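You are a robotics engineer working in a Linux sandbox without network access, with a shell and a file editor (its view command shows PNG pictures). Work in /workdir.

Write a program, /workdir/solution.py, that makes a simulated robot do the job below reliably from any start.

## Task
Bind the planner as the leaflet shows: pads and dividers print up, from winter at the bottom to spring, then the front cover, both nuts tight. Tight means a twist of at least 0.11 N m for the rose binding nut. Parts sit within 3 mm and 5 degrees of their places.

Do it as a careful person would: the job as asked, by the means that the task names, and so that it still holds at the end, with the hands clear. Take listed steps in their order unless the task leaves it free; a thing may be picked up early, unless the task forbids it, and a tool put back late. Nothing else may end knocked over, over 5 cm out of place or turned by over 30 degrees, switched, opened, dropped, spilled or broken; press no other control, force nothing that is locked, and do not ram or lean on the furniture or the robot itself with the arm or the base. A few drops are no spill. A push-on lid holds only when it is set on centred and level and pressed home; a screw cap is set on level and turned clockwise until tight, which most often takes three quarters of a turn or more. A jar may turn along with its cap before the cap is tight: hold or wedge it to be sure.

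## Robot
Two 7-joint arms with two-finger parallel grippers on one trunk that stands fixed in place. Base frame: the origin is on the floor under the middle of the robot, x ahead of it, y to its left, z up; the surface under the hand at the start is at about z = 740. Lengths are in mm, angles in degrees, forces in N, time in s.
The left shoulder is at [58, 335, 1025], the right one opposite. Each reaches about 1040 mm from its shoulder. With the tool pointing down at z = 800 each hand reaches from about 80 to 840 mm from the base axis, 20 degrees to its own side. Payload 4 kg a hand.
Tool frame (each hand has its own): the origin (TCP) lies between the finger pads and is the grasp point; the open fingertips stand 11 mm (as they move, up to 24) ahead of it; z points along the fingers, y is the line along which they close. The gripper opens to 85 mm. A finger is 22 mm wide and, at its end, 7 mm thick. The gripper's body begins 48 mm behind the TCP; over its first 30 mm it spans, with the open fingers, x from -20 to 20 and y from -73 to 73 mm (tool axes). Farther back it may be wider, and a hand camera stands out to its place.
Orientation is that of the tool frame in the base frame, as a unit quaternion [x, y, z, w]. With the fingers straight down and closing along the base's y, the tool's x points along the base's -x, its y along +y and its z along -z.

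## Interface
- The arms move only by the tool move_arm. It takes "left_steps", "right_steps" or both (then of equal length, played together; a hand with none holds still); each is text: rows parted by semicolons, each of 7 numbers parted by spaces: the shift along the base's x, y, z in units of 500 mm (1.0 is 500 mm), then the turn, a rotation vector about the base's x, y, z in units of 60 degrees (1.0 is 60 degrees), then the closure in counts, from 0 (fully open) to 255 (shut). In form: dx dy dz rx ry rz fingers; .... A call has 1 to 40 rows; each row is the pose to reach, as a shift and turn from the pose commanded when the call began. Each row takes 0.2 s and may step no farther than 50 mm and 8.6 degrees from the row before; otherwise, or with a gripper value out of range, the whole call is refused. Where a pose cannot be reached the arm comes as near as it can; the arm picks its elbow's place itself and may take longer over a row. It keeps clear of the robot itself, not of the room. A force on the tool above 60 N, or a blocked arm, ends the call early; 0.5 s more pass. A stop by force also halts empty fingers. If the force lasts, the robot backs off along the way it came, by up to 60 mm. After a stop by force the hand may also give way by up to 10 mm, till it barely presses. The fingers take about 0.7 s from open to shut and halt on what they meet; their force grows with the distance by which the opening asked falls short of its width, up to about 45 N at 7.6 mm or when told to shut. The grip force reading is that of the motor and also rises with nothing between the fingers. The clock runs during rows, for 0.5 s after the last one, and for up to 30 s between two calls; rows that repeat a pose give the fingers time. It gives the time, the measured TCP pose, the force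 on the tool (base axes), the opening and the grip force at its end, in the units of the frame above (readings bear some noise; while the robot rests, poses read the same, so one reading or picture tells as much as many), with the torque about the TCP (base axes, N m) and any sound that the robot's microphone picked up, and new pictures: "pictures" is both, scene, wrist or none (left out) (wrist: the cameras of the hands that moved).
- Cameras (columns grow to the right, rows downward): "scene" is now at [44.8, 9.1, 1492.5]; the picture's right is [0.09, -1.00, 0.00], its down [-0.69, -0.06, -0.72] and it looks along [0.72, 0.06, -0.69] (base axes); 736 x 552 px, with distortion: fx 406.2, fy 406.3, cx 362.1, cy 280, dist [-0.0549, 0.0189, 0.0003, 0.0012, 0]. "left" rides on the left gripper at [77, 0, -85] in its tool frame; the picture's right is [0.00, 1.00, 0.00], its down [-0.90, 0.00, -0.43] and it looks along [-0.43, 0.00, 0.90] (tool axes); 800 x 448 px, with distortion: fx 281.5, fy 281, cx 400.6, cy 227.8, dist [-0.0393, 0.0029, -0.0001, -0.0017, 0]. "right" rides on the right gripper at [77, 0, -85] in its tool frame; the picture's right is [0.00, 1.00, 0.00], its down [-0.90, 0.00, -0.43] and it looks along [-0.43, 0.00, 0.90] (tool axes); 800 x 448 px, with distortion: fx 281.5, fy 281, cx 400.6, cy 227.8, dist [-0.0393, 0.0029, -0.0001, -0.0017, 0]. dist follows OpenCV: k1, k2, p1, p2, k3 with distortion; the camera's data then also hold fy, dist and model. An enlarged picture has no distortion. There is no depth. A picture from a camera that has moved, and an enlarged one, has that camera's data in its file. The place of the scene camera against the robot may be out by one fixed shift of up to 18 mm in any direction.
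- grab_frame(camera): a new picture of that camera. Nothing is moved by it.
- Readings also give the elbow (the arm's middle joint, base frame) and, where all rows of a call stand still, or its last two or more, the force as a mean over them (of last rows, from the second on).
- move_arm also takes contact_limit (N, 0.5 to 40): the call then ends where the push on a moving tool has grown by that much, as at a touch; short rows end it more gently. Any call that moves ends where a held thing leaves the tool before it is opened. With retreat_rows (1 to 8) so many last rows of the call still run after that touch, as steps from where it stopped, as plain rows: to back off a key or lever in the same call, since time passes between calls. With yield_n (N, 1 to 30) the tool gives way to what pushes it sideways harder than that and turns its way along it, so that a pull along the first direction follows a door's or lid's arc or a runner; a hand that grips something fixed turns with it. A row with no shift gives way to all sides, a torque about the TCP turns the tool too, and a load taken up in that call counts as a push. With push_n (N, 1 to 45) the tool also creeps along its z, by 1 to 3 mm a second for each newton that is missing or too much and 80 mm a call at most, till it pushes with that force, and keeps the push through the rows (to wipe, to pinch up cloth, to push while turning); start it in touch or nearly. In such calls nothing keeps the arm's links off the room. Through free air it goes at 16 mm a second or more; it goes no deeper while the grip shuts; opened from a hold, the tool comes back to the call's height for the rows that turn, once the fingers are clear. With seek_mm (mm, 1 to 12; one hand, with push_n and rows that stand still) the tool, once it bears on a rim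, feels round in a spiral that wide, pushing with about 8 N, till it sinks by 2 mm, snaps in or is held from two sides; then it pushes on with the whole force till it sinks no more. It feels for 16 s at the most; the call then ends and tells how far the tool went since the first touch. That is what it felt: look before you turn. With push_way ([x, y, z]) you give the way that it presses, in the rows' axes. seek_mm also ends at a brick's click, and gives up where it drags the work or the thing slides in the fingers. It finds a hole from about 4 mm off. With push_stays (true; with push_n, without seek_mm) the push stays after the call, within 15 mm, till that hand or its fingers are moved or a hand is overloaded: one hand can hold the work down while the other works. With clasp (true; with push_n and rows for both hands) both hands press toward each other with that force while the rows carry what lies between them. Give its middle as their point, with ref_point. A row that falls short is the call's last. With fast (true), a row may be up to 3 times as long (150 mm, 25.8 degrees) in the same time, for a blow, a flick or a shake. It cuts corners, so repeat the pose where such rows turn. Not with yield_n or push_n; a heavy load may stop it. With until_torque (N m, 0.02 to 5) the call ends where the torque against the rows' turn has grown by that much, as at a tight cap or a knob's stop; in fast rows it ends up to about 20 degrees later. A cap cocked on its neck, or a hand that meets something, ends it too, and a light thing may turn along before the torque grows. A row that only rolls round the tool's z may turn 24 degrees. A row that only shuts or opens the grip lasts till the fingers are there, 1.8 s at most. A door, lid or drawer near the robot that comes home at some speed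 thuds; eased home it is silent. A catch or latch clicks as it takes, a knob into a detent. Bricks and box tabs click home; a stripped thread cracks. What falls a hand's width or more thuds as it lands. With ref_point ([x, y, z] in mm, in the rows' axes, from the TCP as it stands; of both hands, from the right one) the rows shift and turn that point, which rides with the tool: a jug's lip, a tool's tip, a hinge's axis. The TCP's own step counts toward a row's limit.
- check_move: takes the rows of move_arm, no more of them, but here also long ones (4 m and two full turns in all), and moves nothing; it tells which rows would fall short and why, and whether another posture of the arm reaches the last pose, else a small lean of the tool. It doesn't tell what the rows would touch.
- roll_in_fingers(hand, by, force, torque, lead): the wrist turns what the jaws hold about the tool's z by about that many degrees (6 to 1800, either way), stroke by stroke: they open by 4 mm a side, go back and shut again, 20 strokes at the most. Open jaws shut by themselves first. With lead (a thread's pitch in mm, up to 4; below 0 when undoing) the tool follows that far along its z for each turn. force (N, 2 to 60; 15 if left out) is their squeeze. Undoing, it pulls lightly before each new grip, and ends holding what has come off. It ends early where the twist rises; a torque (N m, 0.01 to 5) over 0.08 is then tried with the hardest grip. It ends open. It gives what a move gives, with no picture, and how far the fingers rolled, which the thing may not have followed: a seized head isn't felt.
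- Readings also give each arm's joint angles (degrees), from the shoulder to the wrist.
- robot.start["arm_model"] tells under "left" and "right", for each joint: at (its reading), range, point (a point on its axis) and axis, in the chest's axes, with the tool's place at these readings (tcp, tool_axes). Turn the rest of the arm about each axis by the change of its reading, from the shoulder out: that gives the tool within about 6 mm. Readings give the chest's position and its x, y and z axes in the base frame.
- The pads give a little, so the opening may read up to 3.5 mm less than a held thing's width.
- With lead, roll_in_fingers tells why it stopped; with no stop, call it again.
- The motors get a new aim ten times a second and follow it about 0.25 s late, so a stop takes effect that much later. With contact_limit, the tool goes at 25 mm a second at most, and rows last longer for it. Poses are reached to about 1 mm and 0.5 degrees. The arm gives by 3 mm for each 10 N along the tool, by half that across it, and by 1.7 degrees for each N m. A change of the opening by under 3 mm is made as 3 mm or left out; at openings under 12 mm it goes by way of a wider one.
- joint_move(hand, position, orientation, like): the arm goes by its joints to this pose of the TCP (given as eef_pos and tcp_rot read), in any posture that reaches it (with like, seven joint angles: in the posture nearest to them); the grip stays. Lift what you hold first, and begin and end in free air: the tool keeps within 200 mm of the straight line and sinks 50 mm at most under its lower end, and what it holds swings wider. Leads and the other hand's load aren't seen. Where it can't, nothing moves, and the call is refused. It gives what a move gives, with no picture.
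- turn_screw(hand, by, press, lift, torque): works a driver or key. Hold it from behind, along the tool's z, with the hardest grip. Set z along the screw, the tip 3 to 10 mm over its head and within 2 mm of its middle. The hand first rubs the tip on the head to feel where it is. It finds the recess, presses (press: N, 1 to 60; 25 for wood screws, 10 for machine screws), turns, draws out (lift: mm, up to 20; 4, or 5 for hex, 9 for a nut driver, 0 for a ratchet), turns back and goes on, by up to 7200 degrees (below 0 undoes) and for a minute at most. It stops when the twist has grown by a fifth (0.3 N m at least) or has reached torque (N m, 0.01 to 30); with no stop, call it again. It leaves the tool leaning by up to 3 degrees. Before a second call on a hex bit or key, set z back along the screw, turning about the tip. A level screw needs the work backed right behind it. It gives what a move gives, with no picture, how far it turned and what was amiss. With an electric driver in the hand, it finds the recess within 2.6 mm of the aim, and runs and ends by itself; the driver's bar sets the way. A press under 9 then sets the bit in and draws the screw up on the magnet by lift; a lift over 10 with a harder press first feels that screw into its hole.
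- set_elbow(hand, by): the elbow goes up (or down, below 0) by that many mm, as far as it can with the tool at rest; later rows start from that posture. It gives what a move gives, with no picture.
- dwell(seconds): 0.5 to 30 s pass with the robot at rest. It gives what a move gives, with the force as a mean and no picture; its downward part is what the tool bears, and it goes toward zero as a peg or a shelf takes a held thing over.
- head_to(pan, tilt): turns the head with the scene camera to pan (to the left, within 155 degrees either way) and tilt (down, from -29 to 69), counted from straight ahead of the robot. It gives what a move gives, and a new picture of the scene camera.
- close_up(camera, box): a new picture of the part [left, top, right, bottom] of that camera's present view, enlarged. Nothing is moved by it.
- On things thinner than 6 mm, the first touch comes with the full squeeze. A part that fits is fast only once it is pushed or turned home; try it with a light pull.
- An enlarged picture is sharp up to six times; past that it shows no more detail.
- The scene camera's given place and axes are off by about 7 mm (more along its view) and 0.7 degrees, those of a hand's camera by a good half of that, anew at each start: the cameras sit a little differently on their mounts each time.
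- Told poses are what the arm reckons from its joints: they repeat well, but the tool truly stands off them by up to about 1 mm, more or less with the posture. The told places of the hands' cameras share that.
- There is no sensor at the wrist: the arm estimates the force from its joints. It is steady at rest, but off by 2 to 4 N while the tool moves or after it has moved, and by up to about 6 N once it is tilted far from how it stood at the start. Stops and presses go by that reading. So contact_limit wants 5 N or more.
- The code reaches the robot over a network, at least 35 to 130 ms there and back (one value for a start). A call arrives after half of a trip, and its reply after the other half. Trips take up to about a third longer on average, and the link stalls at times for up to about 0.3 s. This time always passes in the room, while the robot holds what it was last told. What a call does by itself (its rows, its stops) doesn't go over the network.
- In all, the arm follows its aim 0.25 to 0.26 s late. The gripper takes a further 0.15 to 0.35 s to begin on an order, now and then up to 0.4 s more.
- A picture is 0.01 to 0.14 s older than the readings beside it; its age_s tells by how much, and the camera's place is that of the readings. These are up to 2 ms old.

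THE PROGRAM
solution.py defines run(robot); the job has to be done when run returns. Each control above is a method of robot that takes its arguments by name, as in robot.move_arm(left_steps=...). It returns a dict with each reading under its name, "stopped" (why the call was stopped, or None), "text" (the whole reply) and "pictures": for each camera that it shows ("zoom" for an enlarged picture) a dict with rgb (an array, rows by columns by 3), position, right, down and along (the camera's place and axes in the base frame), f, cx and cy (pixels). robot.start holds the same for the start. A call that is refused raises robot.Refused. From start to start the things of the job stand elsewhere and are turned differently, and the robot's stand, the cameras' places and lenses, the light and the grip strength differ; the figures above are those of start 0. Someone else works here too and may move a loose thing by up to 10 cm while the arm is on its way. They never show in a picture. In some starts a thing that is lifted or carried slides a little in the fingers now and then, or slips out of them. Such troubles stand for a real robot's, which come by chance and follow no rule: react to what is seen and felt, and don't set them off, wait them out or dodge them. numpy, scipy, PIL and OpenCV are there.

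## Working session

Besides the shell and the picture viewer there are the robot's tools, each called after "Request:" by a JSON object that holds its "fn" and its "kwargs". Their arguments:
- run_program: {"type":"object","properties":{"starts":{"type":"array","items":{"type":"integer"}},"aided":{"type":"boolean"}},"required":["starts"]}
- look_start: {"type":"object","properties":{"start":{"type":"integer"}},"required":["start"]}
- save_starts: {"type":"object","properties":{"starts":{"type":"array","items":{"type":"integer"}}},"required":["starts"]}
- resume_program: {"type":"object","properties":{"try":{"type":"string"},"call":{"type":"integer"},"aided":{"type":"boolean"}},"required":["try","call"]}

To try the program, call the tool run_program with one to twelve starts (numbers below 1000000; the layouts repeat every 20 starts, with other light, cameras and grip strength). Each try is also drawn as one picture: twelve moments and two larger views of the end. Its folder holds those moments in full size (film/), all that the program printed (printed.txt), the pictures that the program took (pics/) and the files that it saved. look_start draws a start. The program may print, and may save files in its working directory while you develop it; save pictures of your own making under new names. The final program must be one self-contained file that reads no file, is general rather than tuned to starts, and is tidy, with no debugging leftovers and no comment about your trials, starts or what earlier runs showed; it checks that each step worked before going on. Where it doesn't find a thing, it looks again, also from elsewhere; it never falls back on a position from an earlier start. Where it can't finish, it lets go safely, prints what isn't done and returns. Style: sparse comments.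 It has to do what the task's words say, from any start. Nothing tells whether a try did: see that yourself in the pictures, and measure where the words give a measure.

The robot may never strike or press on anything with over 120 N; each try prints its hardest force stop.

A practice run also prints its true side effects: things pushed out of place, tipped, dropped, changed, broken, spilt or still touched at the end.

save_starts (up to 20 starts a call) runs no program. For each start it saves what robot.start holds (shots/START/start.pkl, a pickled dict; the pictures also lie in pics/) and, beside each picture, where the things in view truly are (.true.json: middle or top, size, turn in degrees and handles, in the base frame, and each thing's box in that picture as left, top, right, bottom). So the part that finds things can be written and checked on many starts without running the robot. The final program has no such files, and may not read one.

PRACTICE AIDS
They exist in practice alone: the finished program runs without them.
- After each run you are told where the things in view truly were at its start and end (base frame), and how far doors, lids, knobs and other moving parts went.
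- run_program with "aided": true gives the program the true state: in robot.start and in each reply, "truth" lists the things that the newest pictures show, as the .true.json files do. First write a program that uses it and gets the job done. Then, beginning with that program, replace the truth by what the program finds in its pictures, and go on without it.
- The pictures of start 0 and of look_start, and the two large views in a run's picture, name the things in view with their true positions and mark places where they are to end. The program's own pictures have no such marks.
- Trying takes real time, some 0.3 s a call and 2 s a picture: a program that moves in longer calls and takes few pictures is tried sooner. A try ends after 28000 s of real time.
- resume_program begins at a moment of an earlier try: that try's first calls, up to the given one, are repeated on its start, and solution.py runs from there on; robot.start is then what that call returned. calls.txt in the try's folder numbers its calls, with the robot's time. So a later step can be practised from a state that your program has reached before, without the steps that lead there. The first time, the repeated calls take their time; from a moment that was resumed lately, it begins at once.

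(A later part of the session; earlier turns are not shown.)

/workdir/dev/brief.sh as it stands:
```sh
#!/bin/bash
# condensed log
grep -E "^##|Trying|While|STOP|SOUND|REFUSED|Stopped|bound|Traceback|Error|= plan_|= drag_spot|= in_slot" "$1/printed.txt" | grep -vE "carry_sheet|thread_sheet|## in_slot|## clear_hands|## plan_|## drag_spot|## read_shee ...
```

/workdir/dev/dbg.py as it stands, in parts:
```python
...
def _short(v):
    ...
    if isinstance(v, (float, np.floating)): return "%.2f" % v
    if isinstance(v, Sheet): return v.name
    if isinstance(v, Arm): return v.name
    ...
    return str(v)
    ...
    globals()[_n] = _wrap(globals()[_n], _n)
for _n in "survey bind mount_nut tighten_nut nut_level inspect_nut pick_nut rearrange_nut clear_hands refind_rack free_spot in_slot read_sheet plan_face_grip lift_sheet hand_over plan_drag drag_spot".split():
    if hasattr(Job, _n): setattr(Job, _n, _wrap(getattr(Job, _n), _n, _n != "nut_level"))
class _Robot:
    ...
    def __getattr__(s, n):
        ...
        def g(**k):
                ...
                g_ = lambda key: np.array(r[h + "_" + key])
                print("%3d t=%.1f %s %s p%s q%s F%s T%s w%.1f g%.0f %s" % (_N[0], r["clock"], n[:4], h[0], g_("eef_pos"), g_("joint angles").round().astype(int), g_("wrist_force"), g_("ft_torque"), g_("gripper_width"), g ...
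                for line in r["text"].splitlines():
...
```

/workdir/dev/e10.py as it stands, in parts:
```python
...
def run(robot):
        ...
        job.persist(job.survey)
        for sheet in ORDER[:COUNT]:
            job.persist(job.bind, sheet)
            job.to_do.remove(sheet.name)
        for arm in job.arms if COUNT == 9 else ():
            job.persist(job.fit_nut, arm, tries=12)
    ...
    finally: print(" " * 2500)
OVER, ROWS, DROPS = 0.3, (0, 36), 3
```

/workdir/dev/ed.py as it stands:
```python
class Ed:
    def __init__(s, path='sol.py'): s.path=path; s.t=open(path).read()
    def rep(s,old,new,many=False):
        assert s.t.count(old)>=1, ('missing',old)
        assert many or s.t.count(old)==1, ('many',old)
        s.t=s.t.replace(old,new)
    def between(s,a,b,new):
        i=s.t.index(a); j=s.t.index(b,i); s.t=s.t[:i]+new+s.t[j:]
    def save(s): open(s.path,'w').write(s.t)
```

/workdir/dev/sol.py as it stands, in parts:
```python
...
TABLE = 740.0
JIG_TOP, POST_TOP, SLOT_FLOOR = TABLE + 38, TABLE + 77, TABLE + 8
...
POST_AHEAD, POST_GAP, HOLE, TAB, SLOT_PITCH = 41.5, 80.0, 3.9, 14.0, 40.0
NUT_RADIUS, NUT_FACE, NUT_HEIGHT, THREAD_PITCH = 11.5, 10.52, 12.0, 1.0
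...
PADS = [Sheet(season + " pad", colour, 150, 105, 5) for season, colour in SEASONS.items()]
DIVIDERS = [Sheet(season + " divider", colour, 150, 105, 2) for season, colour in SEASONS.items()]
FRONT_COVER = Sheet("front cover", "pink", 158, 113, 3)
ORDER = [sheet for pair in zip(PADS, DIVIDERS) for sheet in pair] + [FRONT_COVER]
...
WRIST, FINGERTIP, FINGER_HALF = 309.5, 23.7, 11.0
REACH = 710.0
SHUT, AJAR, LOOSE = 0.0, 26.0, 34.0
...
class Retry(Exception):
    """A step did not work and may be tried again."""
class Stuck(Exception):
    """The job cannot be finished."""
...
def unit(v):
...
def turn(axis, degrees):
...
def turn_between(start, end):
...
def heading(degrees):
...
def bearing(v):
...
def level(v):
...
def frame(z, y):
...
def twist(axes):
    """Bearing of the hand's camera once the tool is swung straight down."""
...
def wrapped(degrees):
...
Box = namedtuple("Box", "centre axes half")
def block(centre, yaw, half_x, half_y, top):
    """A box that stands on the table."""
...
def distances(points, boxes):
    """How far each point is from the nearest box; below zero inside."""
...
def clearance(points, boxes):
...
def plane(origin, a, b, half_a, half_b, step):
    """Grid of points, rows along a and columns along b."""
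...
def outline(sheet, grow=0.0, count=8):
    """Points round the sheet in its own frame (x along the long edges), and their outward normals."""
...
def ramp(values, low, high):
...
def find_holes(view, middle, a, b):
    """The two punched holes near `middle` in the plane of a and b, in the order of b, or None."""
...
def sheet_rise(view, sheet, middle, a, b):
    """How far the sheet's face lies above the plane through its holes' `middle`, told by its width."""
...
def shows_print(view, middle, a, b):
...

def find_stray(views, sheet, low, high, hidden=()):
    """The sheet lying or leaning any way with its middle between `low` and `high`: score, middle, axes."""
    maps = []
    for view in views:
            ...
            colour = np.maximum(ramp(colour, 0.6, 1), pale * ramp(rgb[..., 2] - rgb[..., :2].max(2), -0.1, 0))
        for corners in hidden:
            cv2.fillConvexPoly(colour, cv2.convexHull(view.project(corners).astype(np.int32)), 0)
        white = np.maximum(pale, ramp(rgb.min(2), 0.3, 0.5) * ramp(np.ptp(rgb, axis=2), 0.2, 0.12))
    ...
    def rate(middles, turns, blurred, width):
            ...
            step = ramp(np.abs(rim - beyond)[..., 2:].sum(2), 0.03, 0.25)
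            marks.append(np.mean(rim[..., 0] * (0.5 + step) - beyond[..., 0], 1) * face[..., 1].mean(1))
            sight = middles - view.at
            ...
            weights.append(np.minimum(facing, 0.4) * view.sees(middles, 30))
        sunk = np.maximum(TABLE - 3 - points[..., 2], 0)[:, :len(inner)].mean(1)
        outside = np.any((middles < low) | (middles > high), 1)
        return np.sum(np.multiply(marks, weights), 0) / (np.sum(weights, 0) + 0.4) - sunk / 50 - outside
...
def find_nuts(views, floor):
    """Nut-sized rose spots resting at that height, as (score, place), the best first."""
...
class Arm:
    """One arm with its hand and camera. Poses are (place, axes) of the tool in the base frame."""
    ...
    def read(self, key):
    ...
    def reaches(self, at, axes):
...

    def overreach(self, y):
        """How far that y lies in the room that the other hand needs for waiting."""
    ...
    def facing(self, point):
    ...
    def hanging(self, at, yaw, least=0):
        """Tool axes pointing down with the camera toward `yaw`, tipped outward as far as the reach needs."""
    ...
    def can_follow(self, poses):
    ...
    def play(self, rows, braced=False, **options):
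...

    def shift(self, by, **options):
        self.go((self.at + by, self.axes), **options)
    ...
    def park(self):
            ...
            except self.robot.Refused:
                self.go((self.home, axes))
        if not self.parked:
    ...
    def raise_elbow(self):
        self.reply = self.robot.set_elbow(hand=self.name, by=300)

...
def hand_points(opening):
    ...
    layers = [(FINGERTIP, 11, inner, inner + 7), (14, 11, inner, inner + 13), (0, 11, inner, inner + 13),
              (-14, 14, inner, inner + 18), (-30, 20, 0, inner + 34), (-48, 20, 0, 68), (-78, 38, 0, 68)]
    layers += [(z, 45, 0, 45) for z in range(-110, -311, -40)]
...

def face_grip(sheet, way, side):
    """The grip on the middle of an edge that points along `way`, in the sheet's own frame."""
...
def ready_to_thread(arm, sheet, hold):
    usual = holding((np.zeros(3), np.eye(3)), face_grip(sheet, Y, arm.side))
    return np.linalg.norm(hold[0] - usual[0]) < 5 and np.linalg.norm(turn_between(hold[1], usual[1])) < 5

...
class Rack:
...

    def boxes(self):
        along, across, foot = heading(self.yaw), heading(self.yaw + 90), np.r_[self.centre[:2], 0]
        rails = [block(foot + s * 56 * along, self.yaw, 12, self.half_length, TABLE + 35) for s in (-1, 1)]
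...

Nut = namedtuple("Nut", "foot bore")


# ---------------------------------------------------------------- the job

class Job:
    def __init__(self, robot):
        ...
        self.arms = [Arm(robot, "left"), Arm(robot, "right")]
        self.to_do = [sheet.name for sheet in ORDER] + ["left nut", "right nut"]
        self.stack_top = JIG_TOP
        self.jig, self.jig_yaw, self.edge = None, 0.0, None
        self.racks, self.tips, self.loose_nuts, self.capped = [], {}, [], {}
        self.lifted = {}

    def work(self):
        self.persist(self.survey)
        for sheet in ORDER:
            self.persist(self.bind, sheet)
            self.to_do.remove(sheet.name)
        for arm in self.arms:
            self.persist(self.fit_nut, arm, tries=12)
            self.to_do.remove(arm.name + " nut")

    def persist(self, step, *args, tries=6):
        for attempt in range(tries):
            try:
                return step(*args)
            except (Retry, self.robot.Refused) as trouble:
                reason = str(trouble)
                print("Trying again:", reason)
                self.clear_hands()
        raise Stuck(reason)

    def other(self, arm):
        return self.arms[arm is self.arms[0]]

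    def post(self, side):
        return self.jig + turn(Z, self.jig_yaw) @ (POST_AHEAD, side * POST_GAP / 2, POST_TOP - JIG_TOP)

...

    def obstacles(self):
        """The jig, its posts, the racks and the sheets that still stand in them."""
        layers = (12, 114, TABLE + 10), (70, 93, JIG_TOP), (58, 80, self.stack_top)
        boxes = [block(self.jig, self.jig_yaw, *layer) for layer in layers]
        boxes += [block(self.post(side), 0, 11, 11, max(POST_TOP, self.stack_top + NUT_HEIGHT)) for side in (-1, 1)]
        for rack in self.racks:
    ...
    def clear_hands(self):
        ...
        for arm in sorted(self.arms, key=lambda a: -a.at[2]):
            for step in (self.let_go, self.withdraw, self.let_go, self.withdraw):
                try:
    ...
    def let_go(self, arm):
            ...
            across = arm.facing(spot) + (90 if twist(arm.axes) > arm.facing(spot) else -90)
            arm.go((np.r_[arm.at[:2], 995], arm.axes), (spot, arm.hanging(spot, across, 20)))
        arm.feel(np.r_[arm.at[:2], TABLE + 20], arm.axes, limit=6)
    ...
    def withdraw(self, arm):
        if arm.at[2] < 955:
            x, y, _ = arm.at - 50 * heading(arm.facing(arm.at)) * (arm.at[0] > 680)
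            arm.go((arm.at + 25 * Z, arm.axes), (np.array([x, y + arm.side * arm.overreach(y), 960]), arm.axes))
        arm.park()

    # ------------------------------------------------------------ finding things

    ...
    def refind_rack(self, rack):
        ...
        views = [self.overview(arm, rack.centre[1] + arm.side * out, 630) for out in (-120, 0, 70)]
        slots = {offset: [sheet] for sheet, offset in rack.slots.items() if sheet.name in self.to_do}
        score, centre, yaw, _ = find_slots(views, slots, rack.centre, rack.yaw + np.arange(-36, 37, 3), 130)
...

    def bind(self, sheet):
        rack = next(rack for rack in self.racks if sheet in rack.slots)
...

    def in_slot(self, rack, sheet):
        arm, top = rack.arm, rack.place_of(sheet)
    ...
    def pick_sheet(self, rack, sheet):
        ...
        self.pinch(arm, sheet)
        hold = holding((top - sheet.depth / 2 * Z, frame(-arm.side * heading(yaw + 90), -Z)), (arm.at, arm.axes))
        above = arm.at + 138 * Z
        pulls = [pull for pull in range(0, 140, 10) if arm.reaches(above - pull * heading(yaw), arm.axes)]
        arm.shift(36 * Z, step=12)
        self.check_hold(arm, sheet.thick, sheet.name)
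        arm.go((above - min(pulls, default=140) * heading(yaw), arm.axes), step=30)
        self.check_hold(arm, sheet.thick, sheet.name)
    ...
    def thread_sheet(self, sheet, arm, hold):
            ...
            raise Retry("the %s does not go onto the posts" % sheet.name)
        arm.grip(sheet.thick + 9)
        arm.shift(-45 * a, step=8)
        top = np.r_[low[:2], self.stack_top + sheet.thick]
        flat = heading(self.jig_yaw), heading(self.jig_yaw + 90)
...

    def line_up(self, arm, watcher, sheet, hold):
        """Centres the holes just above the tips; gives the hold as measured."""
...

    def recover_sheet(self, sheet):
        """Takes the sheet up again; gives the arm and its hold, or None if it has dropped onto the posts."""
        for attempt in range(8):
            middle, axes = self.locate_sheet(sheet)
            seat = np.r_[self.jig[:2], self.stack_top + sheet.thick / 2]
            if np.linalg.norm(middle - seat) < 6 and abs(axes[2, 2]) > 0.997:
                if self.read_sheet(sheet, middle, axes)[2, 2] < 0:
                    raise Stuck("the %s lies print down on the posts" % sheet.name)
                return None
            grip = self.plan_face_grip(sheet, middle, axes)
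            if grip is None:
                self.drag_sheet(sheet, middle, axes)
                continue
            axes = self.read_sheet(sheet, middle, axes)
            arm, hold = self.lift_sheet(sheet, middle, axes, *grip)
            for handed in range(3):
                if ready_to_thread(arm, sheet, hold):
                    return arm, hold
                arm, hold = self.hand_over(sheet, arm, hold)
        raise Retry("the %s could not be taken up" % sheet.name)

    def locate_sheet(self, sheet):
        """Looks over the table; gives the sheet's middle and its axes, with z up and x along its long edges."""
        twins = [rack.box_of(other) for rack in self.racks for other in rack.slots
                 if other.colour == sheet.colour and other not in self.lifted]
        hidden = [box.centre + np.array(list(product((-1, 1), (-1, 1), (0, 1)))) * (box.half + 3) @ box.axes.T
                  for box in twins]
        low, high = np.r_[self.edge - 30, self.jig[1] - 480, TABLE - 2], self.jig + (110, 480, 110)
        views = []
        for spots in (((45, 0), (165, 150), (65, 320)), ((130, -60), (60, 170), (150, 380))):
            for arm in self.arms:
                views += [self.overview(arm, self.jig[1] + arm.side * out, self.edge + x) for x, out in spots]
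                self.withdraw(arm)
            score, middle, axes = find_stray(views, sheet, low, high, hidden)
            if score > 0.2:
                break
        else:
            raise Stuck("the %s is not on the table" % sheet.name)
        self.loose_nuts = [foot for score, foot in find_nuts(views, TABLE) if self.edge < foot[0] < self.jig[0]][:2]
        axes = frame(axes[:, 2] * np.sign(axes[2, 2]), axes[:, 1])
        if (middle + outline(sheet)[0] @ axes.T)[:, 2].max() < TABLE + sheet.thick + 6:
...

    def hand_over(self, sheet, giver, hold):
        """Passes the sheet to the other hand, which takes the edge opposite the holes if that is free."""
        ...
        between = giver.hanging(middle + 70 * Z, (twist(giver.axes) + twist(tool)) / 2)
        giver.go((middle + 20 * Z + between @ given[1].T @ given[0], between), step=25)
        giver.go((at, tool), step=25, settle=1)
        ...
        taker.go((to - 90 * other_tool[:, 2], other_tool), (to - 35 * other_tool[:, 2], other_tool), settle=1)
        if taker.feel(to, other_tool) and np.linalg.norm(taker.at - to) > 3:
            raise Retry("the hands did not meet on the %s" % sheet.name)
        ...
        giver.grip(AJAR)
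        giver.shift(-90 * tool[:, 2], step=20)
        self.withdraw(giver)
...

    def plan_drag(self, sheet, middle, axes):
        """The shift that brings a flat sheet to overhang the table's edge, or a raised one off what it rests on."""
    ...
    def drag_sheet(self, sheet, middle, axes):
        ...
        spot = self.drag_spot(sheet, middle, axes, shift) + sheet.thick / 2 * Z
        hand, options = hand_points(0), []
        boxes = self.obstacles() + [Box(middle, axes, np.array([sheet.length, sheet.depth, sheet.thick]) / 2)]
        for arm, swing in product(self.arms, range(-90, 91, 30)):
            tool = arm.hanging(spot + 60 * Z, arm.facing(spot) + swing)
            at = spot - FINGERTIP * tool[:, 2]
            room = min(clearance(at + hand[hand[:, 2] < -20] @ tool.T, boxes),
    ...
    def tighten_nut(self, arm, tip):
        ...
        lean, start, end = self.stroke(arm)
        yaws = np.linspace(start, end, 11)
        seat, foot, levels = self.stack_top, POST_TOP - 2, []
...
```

View /workdir/runs/019_start13/film.png

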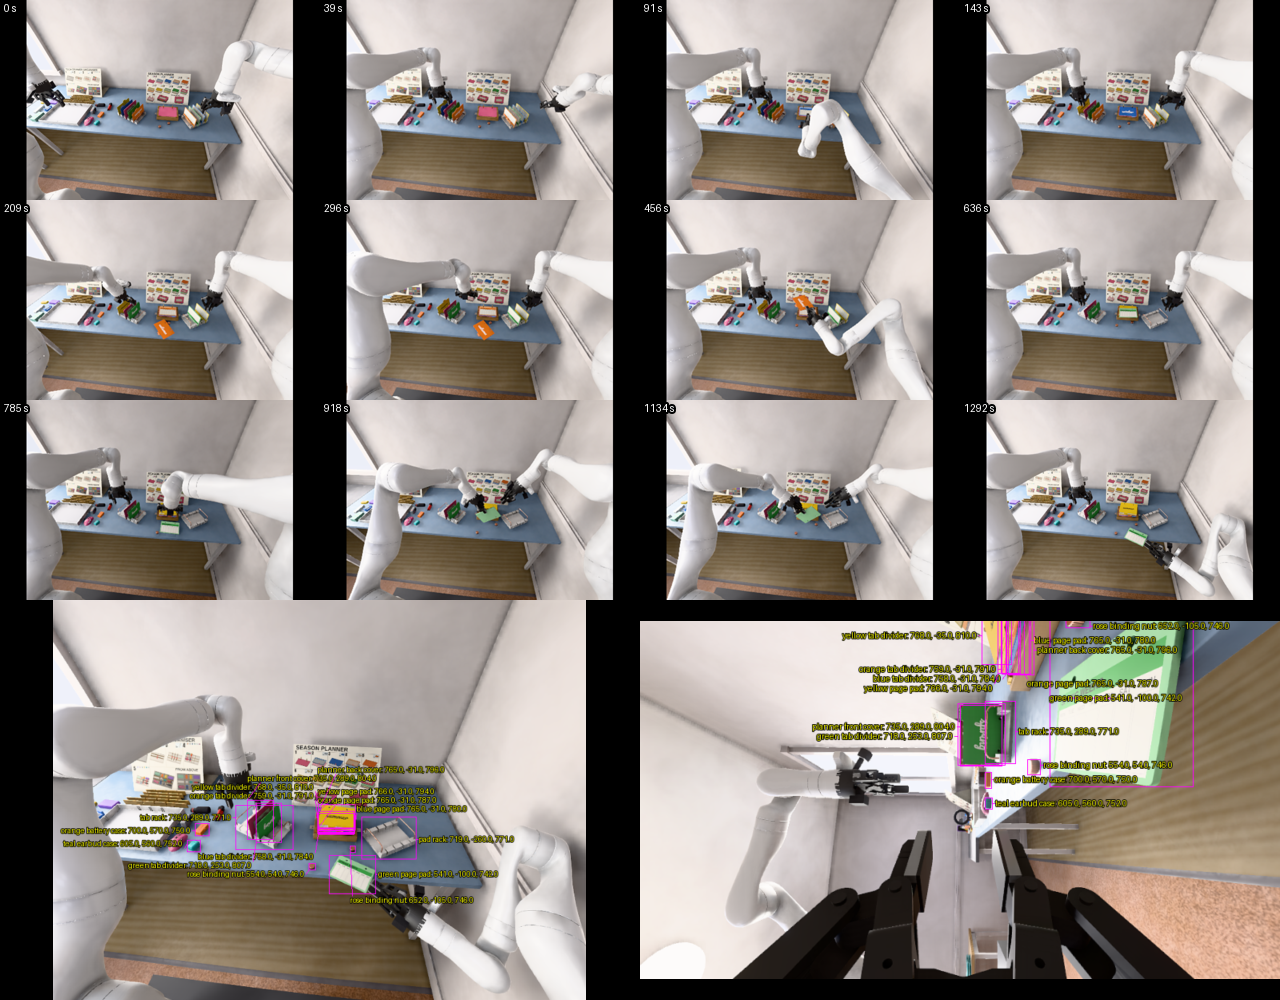

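```bash
cd /workdir/dev; cp sol.py sol_v4.py; cat > p3.py <<'E'
from ed import Ed
e=Ed()
# ---- arm
e.rep('''    def shift(self, by, **options):''','''    def steer(self, *poses):
        """Moves through the poses in short stages, and brings the elbow back whenever it swings outward."""
        for pose in poses:
            for at, axes, _ in self.path([pose], 75, 24):
                self.tuck_elbow()
                self.go((at, axes), step=27)

    def tuck_elbow(self):
        if self.side * (self.read("elbow") - self.shoulder)[1] > 15:
            self.raise_elbow()

    def shift(self, by, **options):''')
e.rep('''                self.go((self.home, axes))''','''                self.steer((self.home, axes))''')
e.rep('''        self.reply = self.robot.set_elbow(hand=self.name, by=300)''','''        with suppress(self.robot.Refused):
            self.reply = self.robot.set_elbow(hand=self.name, by=300)''')
e.rep('''    def overreach(self, y):''','''    def drawn_in(self, at, axes, yaw):
        """The place, moved back against that bearing as far as the reach needs."""
        places = [at - pull * heading(yaw) for pull in range(0, 150, 10)]
        return next((p for p in places if np.linalg.norm(p - WRIST * axes[:, 2] - self.shoulder) < REACH), places[-1])

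    def overreach(self, y):''')
e.rep('''        above = arm.at + 138 * Z
        pulls = [pull for pull in range(0, 140, 10) if arm.reaches(above - pull * heading(yaw), arm.axes)]
''','''        above = arm.drawn_in(arm.at + 138 * Z, arm.axes, yaw)
''')
e.rep("arm.go((above - min(pulls, default=140) * heading(yaw), arm.axes), step=30)","arm.go((above, arm.axes), step=30)")
e.rep("(-30, 20, 0, inner + 34), (-48, 20, 0, 68)","(-30, 20, 0, min(inner + 34, 70)), (-48, 20, 0, 68)")
e.rep("return np.linalg.norm(hold[0] - usual[0]) < 5 and","return np.linalg.norm(hold[0] - usual[0]) < 9 and")
e.rep('''Nut = namedtuple("Nut", "foot bore")
''','''Nut = namedtuple("Nut", "foot bore")
# The closing fingers turn the sheet by `swing` about `pivot`.
Grip = namedtuple("Grip", "arm at tool opening pivot swing")
''')
# ---- job state
e.between('''        self.to_do = [sheet.name''','''    def persist(''','''        self.jig, self.jig_yaw, self.edge = None, 0.0, None
        self.racks, self.tips, self.loose_nuts = [], {}, []
        self.lifted, self.bound, self.capped, self.tight = {}, [], {}, []
        self.tab_pressed = False
        self.rng = np.random.default_rng(0)

    @property
    def stack_top(self):
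        return JIG_TOP + sum(sheet.thick for sheet in self.bound)

    @property
    def to_do(self):
        nuts = [arm.name + " nut" for arm in self.arms if arm not in self.tight]
        return [sheet.name for sheet in ORDER if sheet not in self.bound] + nuts

    def work(self):
        self.persist(self.survey)
        for count in range(3 * len(ORDER)):
            self.persist(self.bind, ORDER[len(self.bound)])
            if self.bound == ORDER:
                break
        else:
            raise Stuck("the sheets do not stay on the posts")
        for arm in self.arms:
            self.persist(self.fit_nut, arm, tries=12)
            self.tight.append(arm)

''')
e.rep('''        layers = (12, 114, TABLE + 10), (70, 93, JIG_TOP), (58, 80, self.stack_top)
        boxes = [block(self.jig, self.jig_yaw, *layer) for layer in layers]
''','''        boxes = self.jig_boxes()
''')
e.rep('''    def obstacles(self):''','''    def jig_boxes(self):
        layers = (12, 114, TABLE + 10), (70, 93, JIG_TOP), (58, 80, self.stack_top)
        return [block(self.jig, self.jig_yaw, *layer) for layer in layers]

    def tab_box(self):
        return block(self.jig - 58 * heading(self.jig_yaw), self.jig_yaw, 9, 75, self.stack_top)

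    def on_stack(self, middle):
        return np.all(np.abs((middle - self.jig) @ turn(Z, self.jig_yaw))[:2] < (58, 75))

    def obstacles(self):''')
e.rep("for step in (self.let_go, self.withdraw, self.let_go, self.withdraw):","for step in (Arm.tuck_elbow, self.let_go, self.withdraw, Arm.raise_elbow, self.let_go, self.withdraw, Arm.park):")
e.rep("arm.go((np.r_[arm.at[:2], 995], arm.axes), (spot, arm.hanging(spot, across, 20)))","arm.steer((np.r_[arm.at[:2], 995], arm.axes), (spot, arm.hanging(spot, across, 20)))")
e.between('''            x, y, _ = arm.at - 50''','''        arm.park()

    # ------------------------------------------------------------ finding''','''            out = arm.facing(arm.at)
            x, y, _ = arm.at - 50 * heading(out) * (arm.at[0] > 680)
            above = arm.drawn_in(np.array([x, y + arm.side * arm.overreach(y), 960]), arm.axes, out)
            arm.go((arm.at + 25 * Z, arm.axes), (above, arm.axes))
''')
e.rep("if sheet.name in self.to_do}","if sheet not in self.bound}")
e.between('''    def bind(self, sheet):''','''    def in_slot(''','''    def rack_of(self, sheet):
        return next(rack for rack in self.racks if sheet in rack.slots)

    def bind(self, sheet):
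        rack = self.rack_of(sheet)
        if sheet not in self.lifted or self.in_slot(rack, sheet):
            self.place_sheet(sheet, rack.arm, self.pick_sheet(rack, sheet))
        else:
            self.recover_sheet(sheet)

    def place_sheet(self, sheet, arm, hold):
        self.carry_sheet(sheet, arm, hold)
        self.thread_sheet(sheet, arm, hold)
        self.bound.append(sheet)
        self.withdraw(self.other(arm))
        self.withdraw(arm)

''')
e.between('''        top = np.r_[low[:2], self.stack_top + sheet.thick]''','''    def line_up(''','''        if not self.lies_on_stack(sheet, watcher):
            raise Retry("the %s does not lie on the stack" % sheet.name)

    def lies_on_stack(self, sheet, watcher):
        top = np.r_[self.tips[watcher].mean(0)[:2], self.stack_top + sheet.thick]
        flat = heading(self.jig_yaw), heading(self.jig_yaw + 90)
        view = watcher.zoom(self.post(0) - 20 * X, 105)
        return -5 < sheet_rise(view, sheet, top, *flat) < POST_TOP - 1 - top[2] and shows_print(view, top, *flat)

''')
e.rep('''        rack = self.rack_of(sheet)
        if sheet not in self.lifted or''','''        rack = self.rack_of(sheet)
        if sheet in self.bound:
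            return
        if sheet not in self.lifted or''')
# ---- recovery
e.between('''    def recover_sheet(self, sheet):''','''    def hand_over(''','''    def recover_sheet(self, sheet):
        """Slides the sheet until it can be gripped, passes it from hand to hand as needed, and places it."""
        last, stalls = np.zeros(3), 0
        for attempt in range(10):
            middle, axes = self.locate_sheet(sheet)
            last, stalls = middle, (stalls + 1) * (np.linalg.norm(middle - last) < 6)
            if self.has_dropped_home(sheet, middle, axes):
                return self.bound.append(sheet)
            near_tabs = clearance(plane(middle, *axes.T[:2], 75, 52, 6), [self.tab_box()]) < 6
            if self.tab_pressed and not near_tabs:
                # A load on its tab can lever the top divider off the posts, so that one is looked at first.
                self.tab_pressed = False
                return self.bound.pop()
            grip = self.plan_face_grip(sheet, middle, axes, 3 if axes[2, 2] > 0.6 and stalls < 3 else -4)
            if grip is None:
                self.tab_pressed |= near_tabs and sheet in ORDER[2::2]
                self.drag_sheet(sheet, middle, axes, stalls)
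                continue
            arm, hold = grip.arm, self.lift_sheet(sheet, middle, self.read_sheet(sheet, middle, axes), grip)
            self.tab_pressed = False
            while not ready_to_thread(arm, sheet, hold):
                arm, hold = self.hand_over(sheet, arm, hold)
            return self.place_sheet(sheet, arm, hold)
        raise Retry("the %s could not be taken up" % sheet.name)

    def has_dropped_home(self, sheet, middle, axes):
        seat = np.r_[self.jig[:2], self.stack_top + sheet.thick / 2]
        if np.linalg.norm(middle - seat) > 4.5 or axes[2, 2] < 0.998:
            return False
        watcher = self.arms[int(self.jig[1] < 0)]
        self.watch_posts(watcher)
        home = self.lies_on_stack(sheet, watcher)
        self.withdraw(watcher)
        return home

    def locate_sheet(self, sheet):
        """Looks over the table; gives the sheet's middle and its axes, with z up and x along its long edges."""
        twins = [rack.box_of(other) for rack in self.racks for other in rack.slots
                 if other.colour == sheet.colour and other not in self.lifted]
        low, high = np.r_[self.edge - 30, self.jig[1] - 480, TABLE - 2], self.jig + (110, 480, 110)
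        views = []
        for spots in (((45, 0), (165, 150), (65, 320)), ((130, -60), (110, 230), (150, 380))):
            for arm in self.arms:
                views += [self.overview(arm, self.jig[1] + arm.side * out, self.edge + x) for x, out in spots]
                self.withdraw(arm)
            score, middle, axes = find_stray(views, sheet, low, high, twins, self.jig_boxes(), 2)
            if score > 0.35:
                break
        else:
            rack = self.rack_of(sheet)
            low, high = np.r_[rack.centre[:2] - (160, 200), low[2]], np.r_[rack.centre[:2] + (90, 200), high[2]]
            near = [view for view in views if abs(view.at[1] - rack.centre[1]) < 220]
            in_rack = find_stray(near, sheet, low, high, twins + self.jig_boxes(), self.jig_boxes(), 0.5)
            score, middle, axes = max((score, middle, axes), in_rack, key=lambda found: found[0])
            if score < 0.12:
                raise Stuck("the %s is not on the table" % sheet.name)
        self.loose_nuts = [foot for score, foot in find_nuts(views, TABLE) if self.edge < foot[0] < self.jig[0]][:2]
        axes = frame(axes[:, 2] * np.sign(axes[2, 2]), axes[:, 1])
        if (middle + outline(sheet)[0] @ axes.T)[:, 2].max() < TABLE + sheet.thick + 6:
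            return np.r_[middle[:2], TABLE + sheet.thick / 2], turn(Z, bearing(axes[:, 0]))
        return middle - sheet.thick / 2 * axes[2, 2] * axes[:, 2], axes

    def read_sheet(self, sheet, middle, axes):
        """The same axes, turned so that y points to the holes and z out of the printed face.

        With its holes out of sight the sheet is taken to stand as it did in its rack; lining it up checks that.
        """
        for aside in (0, 70, -70, -400):
            spot = middle + 300 * level(axes[:, 2]) + aside * Y * (-1 if axes[1, 2] < 0 else 1)
            arm = self.arms[int(spot[1] < self.jig[1])]
            self.overview(arm, np.clip(spot[1], self.jig[1] - 380, self.jig[1] + 380), np.clip(spot[0], 540, 700))
            view = arm.zoom(middle, 190)
            self.withdraw(arm)
            up = axes[:, 2] * np.sign((view.at - middle) @ axes[:, 2])
            for a in (axes[:, 1], -axes[:, 1]):
                expected = middle + POST_AHEAD * a + sheet.thick / 2 * up
                holes, sight = find_holes(view, expected, a, np.cross(up, a)), unit(view.at - expected)
                if holes is not None and np.linalg.norm(np.cross(holes.mean(0) - expected, sight)) < 8:
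                    return frame(up if shows_print(view, expected, a, np.cross(up, a)) else -up, a)
        racked = self.rack_of(sheet).sheet_axes()
        return frame(*(axes[:, k] * np.sign(axes[:, k] @ racked[:, k]) for k in (2, 1)))

    def face_grips(self, sheet, middle, axes):
        """Grips on the sheet's faces, each with a mark for how far it is from a plain one.

        A dipped hand reaches under the sheet with its lower finger, which lifts the edge as it closes.
        """
        half = np.array([sheet.length, sheet.depth, 0]) / 2
        stances = [(skew, 0, opening) for skew in (0, -22, 22, -45, 45) for opening in (LOOSE, 18)]
        stances += [(0, dip, 16) for dip in (7, 11, 15)]
        for (edge, normal), (skew, dip, opening), side, shallow in product(
                zip(*outline(sheet, count=5)), stances, (-1, 1), (0, 7)):
            way = turn(Z, skew) @ -normal
            point = edge + (3 + shallow - abs(skew) / 9) * normal
            if np.any(np.abs(point + 14 * way - shallow * normal)[:2] > half[:2] - 7):
                continue
            span = 2 * abs(normal @ half)
            pivot, swing = middle + axes @ (edge - span * normal), turn(axes @ np.cross(Z, way), dip)
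            at, tool = pivot + swing @ (middle + axes @ point - pivot), swing @ axes @ frame(way, side * Z)
            opening += 2 * (span + TAB * (sheet in DIVIDERS)) * np.sin(np.radians(dip))
            for arm in self.arms if opening < 84 and tool[2, 2] < 0.3 else ():
                odd = np.linalg.norm(np.cross(point, way)) / 12 + shallow / 2 + dip / 10 + (side != arm.side)
                yield Grip(arm, at, tool, opening, pivot, swing), odd

    def plan_face_grip(self, sheet, middle, axes, least_room):
        """The best grip on the sheet's faces that has room and is in reach, or None."""
        table = Box(np.r_[self.edge + 500, 0, TABLE - 100], np.eye(3), np.array([500, 2000, 100]))
        boxes, options = self.obstacles() + [self.tab_box(), sheet_box(sheet, middle, axes), table], []
        for grip, odd in self.face_grips(sheet, middle, axes):
            arm, at, tool = grip[:3]
            wrist = at - WRIST * tool[:, 2]
            across = abs(wrapped(bearing(tool[:, 2]) - arm.facing(at))) * np.linalg.norm(tool[:2, 2])
            roll, outward = abs(wrapped(twist(tool) - arm.facing(at))), arm.side * arm.facing(wrist)
            if across > 60 or roll > 140 or outward > 14 or abs(wrist[1] - self.jig[1]) > 430:
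                continue
            approach = at + np.array([0 * Z, -20 * tool[:, 2], -45 * tool[:, 2], 50 * Z - 45 * tool[:, 2]])
            room = clearance(approach[:, None] + hand_points(grip.opening) @ tool.T, boxes)
            if room > least_room and arm.reaches(at, tool):
                cramped = max(0, 340 - np.linalg.norm(level(wrist))) + 4 * max(0, outward + 5)
                options.append((min(room, 9) - odd - cramped / 12 - across / 30 - roll / 90, grip))
        for _, grip in sorted(options, key=lambda option: -option[0])[:40]:
            if grip.arm.can_follow(self.way_to_grip(sheet, middle, axes, grip) + [(grip.at, grip.tool)]):
                return grip
        return None

    def way_from_grip(self, sheet, middle, axes, grip):
        """Poses that lift the gripped sheet clear and let it hang over the free table."""
        arm, at, tool = grip[:3]
        held, centre = tool.T @ (middle - at), self.front(950)
        out, ahead, turned = arm.facing(centre), centre, tool
        if tool[2, 2] > -0.7:
            turned = turn(Z, out - bearing(tool[:, 2])) @ tool
            ahead = centre + max(0, 720 - np.linalg.norm(level(centre - arm.shoulder))) * heading(out)
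        load = np.r_[hand_points(10) @ tool.T, middle - at + outline(sheet)[0] @ axes.T]
        for rise in range(90, 230, 20):
            up, ahead_at = arm.drawn_in(at + rise * Z, tool, arm.facing(at)), ahead - turned @ held
            ahead_at[2] = max(ahead_at[2], up[2] - 20)
            if clearance(np.linspace(up, ahead_at, 12)[:, None] + load, self.obstacles()) > 15:
                break
        down = arm.hanging(centre + 70 * Z, twist(turned), 10)
        return [(up, tool), (ahead_at, turned), (centre - down @ held, down)]

    def way_to_grip(self, sheet, middle, axes, grip):
        (up, tool), ahead, hung = self.way_from_grip(sheet, middle, axes, grip)
        return [hung, ahead, (up - 45 * level(tool[:, 2]), tool), (grip.at - 45 * tool[:, 2], tool)]

    def lift_sheet(self, sheet, middle, axes, grip):
        arm = grip.arm
        arm.opening = grip.opening
        arm.steer(*self.way_to_grip(sheet, middle, axes, grip))
        if arm.feel(grip.at, grip.tool) and np.linalg.norm(arm.at - grip.at) > 6:
            raise Retry("the fingers met something beside the %s" % sheet.name)
        arm.play([(grip.at, grip.tool, opening) for opening in np.arange(grip.opening, 12, -7)])
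        self.pinch(arm, sheet)
        hold = holding((grip.pivot + grip.swing @ (middle - grip.pivot), grip.swing @ axes), (arm.at, arm.axes))
        up, ahead, hung = self.way_from_grip(sheet, middle, axes, grip)
        arm.steer(up, ahead)
        arm.raise_elbow()
        arm.steer(hung)
        self.check_hold(arm, sheet.thick, sheet.name)
        return hold

''')
e.rep('''def face_grip(sheet, way, side):''','''def sheet_box(sheet, middle, axes):
    return Box(middle, axes, np.array([sheet.length, sheet.depth, sheet.thick]) / 2)


def face_grip(sheet, way, side):''')
e.rep('''    def boxes(self):
        along''','''    def sheet_axes(self):
        """The sheets stand holes down, with their print toward the jig."""
        return frame(-self.arm.side * heading(self.yaw + 90), -Z)

    def boxes(self):
        along''')
e.rep("frame(-arm.side * heading(yaw + 90), -Z)), (arm.at","rack.sheet_axes()), (arm.at")
e.between('''        giver.go((middle + 20 * Z + between''','''        if taker.feel(to''','''        giver.steer((middle + 20 * Z + between @ given[1].T @ given[0], between), (at, tool))
        self.check_hold(giver, sheet.thick, sheet.name)
        taker.opening = AJAR
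        taker.steer(*((to - back * other_tool[:, 2], other_tool) for back in (90, 35)))
''')
e.rep('''        giver.shift(-90 * tool[:, 2], step=20)''','''        giver.steer((at - 90 * tool[:, 2], tool))''')
e.between('''    def plan_drag(self''','''        hand, options = hand_points(0), []''','''    def plan_drag(self, sheet, middle, axes, stalls):
        """The shift that makes the sheet overhang the stack or the table, or takes it off what it leans on."""
        if self.on_stack(middle) and stalls < 4:
            return level(self.jig - (45 + 2 * stalls) * heading(self.jig_yaw) - middle)
        goal, flat = self.edge + 16, lies_flat(middle, axes)
        rim, normals = (part @ axes.T for part in outline(sheet))
        lying = np.c_[rim[:, :2], np.full(len(rim), TABLE + 2)]
        nearest = goal if flat else min(middle[0] + 1, self.edge + 65)
        best, plan = np.inf, None
        for way in map(heading, range(0, 360, 15)):
            chance = 8 * min(stalls, 3) * self.rng.random()
            for length in ((goal - middle[0]) / min(way[0], -0.01), 45, 70, 95, 120):
                end = middle + length * way
                if not 4 + 20 * (stalls > 0) < length < 200 or end[0] < nearest - 2:
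                    continue
                cost = self.drag_risk(middle + rim, normals, length * way) + chance
                cost += length / 40 + abs(end[1] - self.jig[1]) / 30 + (end[0] - goal) / 20 + 5 * (end[0] > goal + 1)
                cost += self.drag_risk(level(end) + lying, normals, (goal - end[0]) * X) / (3 if flat else 10)
                cost += max(0, 4 - clearance(level(end) + lying, self.obstacles()))
                if not flat:
                    cost -= min(length, 90) * (0.5 + 0.5 * way @ unit(level(axes[:, 2]) + 1e-6)) / 3
                if cost < best:
                    best, plan = cost, length * way
        if best > 90:
            raise Stuck("there is no way to slide the %s clear" % sheet.name)
        return plan

    def drag_spot(self, sheet, middle, axes, shift, stalls):
        """Where to press for the drag: over what bears the sheet, so that it neither tips nor wedges."""
        if lies_flat(middle, axes):
            return middle + 12 * X
        face = plane(middle, axes[:, 0], axes[:, 1], sheet.length / 2 - 12, sheet.depth / 2 - 10, 3).reshape(-1, 3)
        if stalls % 3 == 2:
            return self.rng.choice(face[face[:, 0] > min(middle[0], self.edge + 20)])
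        if self.on_stack(middle):
            aim = middle + np.clip(self.post(0)[0] - 22 - middle[0], 0, 18) * X
            return face[np.argmin(np.linalg.norm(level(face - aim), axis=1))]
        borne = face[distances(face - sheet.thick / 2 * Z, self.obstacles()) < 5]
        if not len(borne):
            downhill = unit(np.cross(axes[:, 2], np.cross(axes[:, 2], Z)) + 1e-9)
            return middle + downhill * (25 * (middle[0] > self.edge + 50) if axes[2, 2] > 0.96 else -25)
        along = (borne - middle) @ unit(shift) if axes[2, 2] > 0.98 else 3 * borne[:, 2]
        return borne[np.argmin(along + np.linalg.norm(np.cross(borne - middle, unit(shift)), axis=1) / 3)]

    def drag_sheet(self, sheet, middle, axes, stalls):
        """Slides the sheet under the shut fingertips; after drags that stalled, it tries other ways and spots."""
        shift = self.plan_drag(sheet, middle, axes, stalls)
        spot = self.drag_spot(sheet, middle, axes, shift, stalls) + sheet.thick / 2 * Z
''')
e.rep('''        boxes = self.obstacles() + [Box(middle, axes, np.array([sheet.length, sheet.depth, sheet.thick]) / 2)]
        for arm, swing in product(self.arms, range(-90, 91, 30)):
            tool = arm.hanging(spot + 60 * Z, arm.facing(spot) + swing)
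''','''        boxes = self.obstacles() + [sheet_box(sheet, middle, axes)]
        for arm, swing in product(self.arms, range(-90, 91, 30)):
            farthest = max(spot, spot + shift, key=lambda place: np.linalg.norm(place - arm.shoulder))
            tool = arm.hanging(farthest + 70 * Z, arm.facing(spot) + swing)
''')
e.rep("yaws = np.linspace(start, end, 11)","yaws = np.linspace(start, end, 12)")
# ---- find_stray
e.rep('''def find_stray(views, sheet, low, high, hidden=()):
    """The sheet lying or leaning any way with its middle between `low` and `high`: score, middle, axes."""
''','''def find_stray(views, sheet, low, high, ignored, solid, strictness):
    """The sheet lying or leaning any way with its middle between `low` and `high`: score, middle, axes.

    Colour on the `ignored` boxes does not count, and the sheet cannot lie inside the `solid` ones.
    """
''')
e.rep('''        for corners in hidden:
''','''        for box in ignored:
            corners = box.centre + np.array(list(product((-1, 1), (-1, 1), (0, 1)))) * (box.half + 3) @ box.axes.T
''')
e.rep("* face[..., 1].mean(1))","* face[..., 1].mean(1) ** strictness)")
e.rep('''        sunk = np.maximum(TABLE - 3 - points[..., 2], 0)[:, :len(inner)].mean(1)
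''','''        sunk = np.maximum(TABLE - 3 - points[:, :len(inner), 2], 0).mean(1)
        sunk += np.maximum(-3 - distances(points[:, -len(body):], solid), 0).mean(1)
''')
e.save()

e=Ed('dbg.py')
e.rep('in_slot read_sheet','has_dropped_home in_slot read_sheet')
e.rep('''"%3d t=%.1f %s %s p%s q%s F%s''','''"%3d t=%.1f %s %s p%s e%.0f q%s F%s''')
e.rep('''g_("eef_pos"), g_("joint''','''g_("eef_pos"), g_("elbow")[1], g_("joint''')
e.rep('''    if isinstance(v, Sheet): return''','''    if isinstance(v, Grip): return "%s at %s z %s y %s open %.0f dip %.0f" % (v.arm.name, v.at, v.tool[:, 2], v.tool[:, 1], v.opening, np.linalg.norm(turn_between(np.eye(3), v.swing)))
    if isinstance(v, Sheet): return''')
e.save()
e=Ed('e10.py')
e.between('''        for sheet in ORDER[:COUNT]:''','''        for arm in job.arms if COUNT''','''        while len(job.bound) < COUNT:
            job.persist(job.bind, ORDER[len(job.bound)])
''')
e.rep("for arm in job.arms if COUNT == 9 else ()","for arm in job.arms if COUNT == 9 and NUTS else ()")
e.rep("OVER, ROWS, DROPS = 0.3, (0, 36), 3","OVER, ROWS, DROPS, NUTS = 0.3, (0, 36), 3, False")
e.rep('''            arm.grip(sheet.thick + 9)
            arm.shift(-45 * arm.axes[:, 2], step=25)''','''            arm.grip(sheet.thick + 9)
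            arm.play([(arm.at - 48 * arm.axes[:, 2], arm.axes, arm.opening)] * 2)''')
e.save()
E
python3 p3.py && python3 -c "import sol" && python3 -m pyflakes sol.py; awk 'length>120{print FILENAME": "FNR": "length}' sol.py
sed -i 's/= in_slot"/= in_slot|= has_dropped_home True|= find_stray"/; s/## in_slot|/## in_slot|## has_drop|/' brief.sh; cat brief.sh
```

```text
sol.py: 213: 122
sol.py: 851: 124
sol.py: 1321: 122
#!/bin/bash
# condensed log
grep -E "^##|Trying|While|STOP|SOUND|REFUSED|Stopped|bound|Traceback|Error|= plan_|= drag_spot|= in_slot|= has_dropped_home True|= find_stray" "$1/printed.txt" | grep -vE "carry_sheet|thread_sheet|## in_slot|## has_drop|## clear_hands|## plan_|## drag_spot|## read_sheet|## lift_sheet|as much as was asked" | sed -E 's/ T\[[^]]*\]//; s/array//g; s/  +/ /g' | cut -c1-${2:-200}
python3.13: No module named pyflakes
```

```bash
cd /workdir/dev; cat > p4.py <<'E'
from ed import Ed
e=Ed()
e.rep("up, ahead_at = arm.drawn_in(at + rise * Z, tool, arm.facing(at)), ahead - turned @ held","up, ahead_at = at + rise * Z, ahead - turned @ held")
e.rep("near_tabs and sheet in ORDER[2::2]","near_tabs and len(self.bound) > 1")
e.rep('''                # A load on its tab can lever the top divider off the posts, so that one is looked at first.
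                self.tab_pressed = False
''','''                # A load on a tab can lever the top sheet off the posts, so that one is seen to first.
                self.tab_pressed, self.strays[sheet] = False, sheet_box(sheet, middle, axes)
''')
e.rep('''        self.tab_pressed = False
        self.rng''','''        self.tab_pressed, self.strays = False, {}
        self.rng''')
e.rep('''                 if other.colour == sheet.colour and other not in self.lifted]
''','''                 if other.colour == sheet.colour and other not in self.lifted]
        self.strays.pop(sheet, None)
        twins += self.strays.values()
''')
e.rep('''            score, middle, axes = max((score, middle, axes), in_rack, key=lambda found: found[0])
''','''            if in_rack[0] > score or self.on_stack(middle):
                score, middle, axes = in_rack
''')
e.rep('''        return (ramp(np.abs(wrapped(hue - middle)), far, near) * ramp(saturation * value, least, full)).astype(np.float32)''',
'''        like = ramp(np.abs(wrapped(hue - middle)), far, near) * ramp(saturation * value, least, full)
        return like.astype(np.float32)''')
e.rep('''            for step in (Arm.tuck_elbow, self.let_go, self.withdraw, Arm.raise_elbow, self.let_go, self.withdraw, Arm.park):''',
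'''            for step in (Arm.tuck_elbow, self.let_go, self.withdraw,
                         Arm.raise_elbow, self.let_go, self.withdraw, Arm.park):''')
e.rep('''            hits = (np.linalg.norm(level(swept - foot), axis=2) < NUT_RADIUS + 4) & (swept[..., 2] < foot[2] + NUT_HEIGHT)
            hits = np.any(hits & (normals @ shift > 0), 1)''','''            near = np.linalg.norm(level(swept - foot), axis=2) < NUT_RADIUS + 4
            hits = np.any(near & (swept[..., 2] < foot[2] + NUT_HEIGHT) & (normals @ shift > 0), 1)''')
e.save()
E
python3 p4.py; cat > t10.py <<'E'
import time
from sol import *
import pickle
np.set_printoptions(precision=2,suppress=True,linewidth=200)
class R:
    start=pickle.load(open('../shots/13/start.pkl','rb'))
    class Refused(Exception): pass
    def check_move(s,**k): return {"text":"ok"}
job=Job(R()); job.jig=np.array([765,-31,778.]); job.edge=525
job.racks=[Rack(job.arms[0],dict(zip([DIVIDERS[1],DIVIDERS[3],FRONT_COVER,DIVIDERS[0],DIVIDERS[2]],np.arange(-2,3)*40.)),np.array([735,289,853.]),-25),
           Rack(job.arms[1],dict(zip([PADS[2],PADS[0],PADS[3],PADS[1]],np.arange(-1.5,2)*40.)),np.array([719,-260,853.]),29)]
for n in (0,1,2,5,6,8):
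  job.bound=ORDER[:n]; job.lifted=dict.fromkeys(ORDER[:n+1],1); s=ORDER[n]
  for off in (30,37,45):
    for yaw in (90,105):
      m=job.jig+[-off,0,0]; m[2]=job.stack_top+s.thick/2; t=time.time()
      g=job.plan_face_grip(s,m,turn(Z,yaw),3)
      print(n,off,yaw,g and (g.arm.name,(g.at-m).round(),g.tool[:,2].round(2),round(g.opening)),'%.1fs'%(time.time()-t))
n=5; job.bound=ORDER[:n]; job.lifted=dict.fromkeys(ORDER[:n+1],1); s=ORDER[n]; r=job.racks[0]
for along in (0,-29):
  m=r.centre+along*heading(r.yaw)-20*heading(r.yaw+90); m[2]=817
  g=job.plan_face_grip(s,m,turn(Z,r.yaw)@turn(X,83),-4); print(g and (g.arm.name,(g.at-m).round(),g.tool[:,2].round(2),round(g.opening)))
E
python3 t10.py
```

```text
0 30 90 ('right', array([-59.,   0.,  30.]), array([ 0.97, -0.  , -0.26]), 70) 2.3s
0 30 105 ('right', array([-66.,  45.,  28.]), array([ 0.93,  0.25, -0.26]), 70) 2.4s
0 37 90 ('right', array([-52.,   0.,  28.]), array([ 0.97, -0.  , -0.26]), 70) 2.3s
0 37 105 ('right', array([-58.,  16.,  28.]), array([ 0.93,  0.25, -0.26]), 70) 2.3s
0 45 90 ('right', array([-52.,   0.,  28.]), array([ 0.97, -0.  , -0.26]), 70) 2.3s
0 45 105 ('right', array([-50., -13.,  28.]), array([ 0.93,  0.25, -0.26]), 70) 2.3s
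1 30 90 ('right', array([-59.,   0.,  30.]), array([ 0.97, -0.  , -0.26]), 78) 2.2s
1 30 105 ('right', array([-66.,  45.,  28.]), array([ 0.93,  0.25, -0.26]), 78) 2.3s
1 37 90 ('right', array([-52.,   0.,  28.]), array([ 0.97, -0.  , -0.26]), 78) 2.2s
1 37 105 ('right', array([-58.,  16.,  28.]), array([ 0.93,  0.25, -0.26]), 78) 2.2s
1 45 90 ('right', array([-52.,   0.,  28.]), array([ 0.97, -0.  , -0.26]), 78) 2.2s
1 45 105 ('right', array([-50., -13.,  28.]), array([ 0.93,  0.25, -0.26]), 78) 2.2s
2 30 90 ('right', array([-59.,   0.,  30.]), array([ 0.97, -0.  , -0.26]), 70) 2.1s
2 30 105 ('right', array([-66.,  45.,  28.]), array([ 0.93,  0.25, -0.26]), 70) 2.2s
2 37 90 ('right', array([-52.,   0.,  28.]), array([ 0.97, -0.  , -0.26]), 70) 2.1s
2 37 105 ('right', array([-58.,  16.,  28.]), array([ 0.93,  0.25, -0.26]), 70) 2.2s
2 45 90 ('right', array([-52.,   0.,  28.]), array([ 0.97, -0.  , -0.26]), 70) 2.2s
2 45 105 ('right', array([-50., -13.,  28.]), array([ 0.93,  0.25, -0.26]), 70) 2.2s
5 30 90 ('right', array([-59.,   0.,  30.]), array([ 0.97, -0.  , -0.26]), 78) 1.9s
5 30 105 ('right', array([-66.,  45.,  28.]), array([ 0.93,  0.25, -0.26]), 78) 2.1s
5 37 90 ('right', array([-52.,   0.,  28.]), array([ 0.97, -0.  , -0.26]), 78) 1.9s
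5 37 105 ('right', array([-58.,  16.,  28.]), array([ 0.93,  0.25, -0.26]), 78) 2.0s
5 45 90 ('right', array([-55.,   0.,  13.]), array([ 0.99, -0.  , -0.12]), 45) 1.9s
5 45 105 ('right', array([-50., -13.,  28.]), array([ 0.93,  0.25, -0.26]), 78) 2.0s
6 30 90 ('right', array([-60.,   0.,  22.]), array([ 0.98, -0.  , -0.19]), 56) 1.8s
6 30 105 ('right', array([-58.,  16.,  28.]), array([ 0.93,  0.25, -0.26]), 70) 1.9s
6 37 90 ('right', array([-52.,   0.,  28.]), array([ 0.97, -0.  , -0.26]), 70) 1.8s
6 37 105 ('right', array([-58.,  16.,  28.]), array([ 0.93,  0.25, -0.26]), 70) 1.9s
6 45 90 ('right', array([-52.,   0.,  28.]), array([ 0.97, -0.  , -0.26]), 70) 1.8s
6 45 105 ('right', array([-50., -13.,  28.]), array([ 0.93,  0.25, -0.26]), 70) 1.9s
8 30 90 ('right', array([-56.,   0.,  30.]), array([ 0.97, -0.  , -0.26]), 74) 1.7s
8 30 105 ('right', array([-62.,  16.,  30.]), array([ 0.93,  0.25, -0.26]), 74) 1.7s
8 37 90 ('right', array([-56.,   0.,  30.]), array([ 0.97, -0.  , -0.26]), 74) 1.7s
8 37 105 ('right', array([-54., -14.,  30.]), array([ 0.93,  0.25, -0.26]), 74) 1.7s
8 45 90 ('right', array([-56.,   0.,  30.]), array([ 0.97, -0.  , -0.26]), 74) 1.7s
8 45 105 ('right', array([-54., -14.,  30.]), array([ 0.93,  0.25, -0.26]), 74) 1.8s
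('left', array([-3., -6., 56.]), array([-0., -0., -1.]), 45)
('left', array([-77.,  16.,   2.]), array([ 0.95, -0.31, -0.01]), 56)
```

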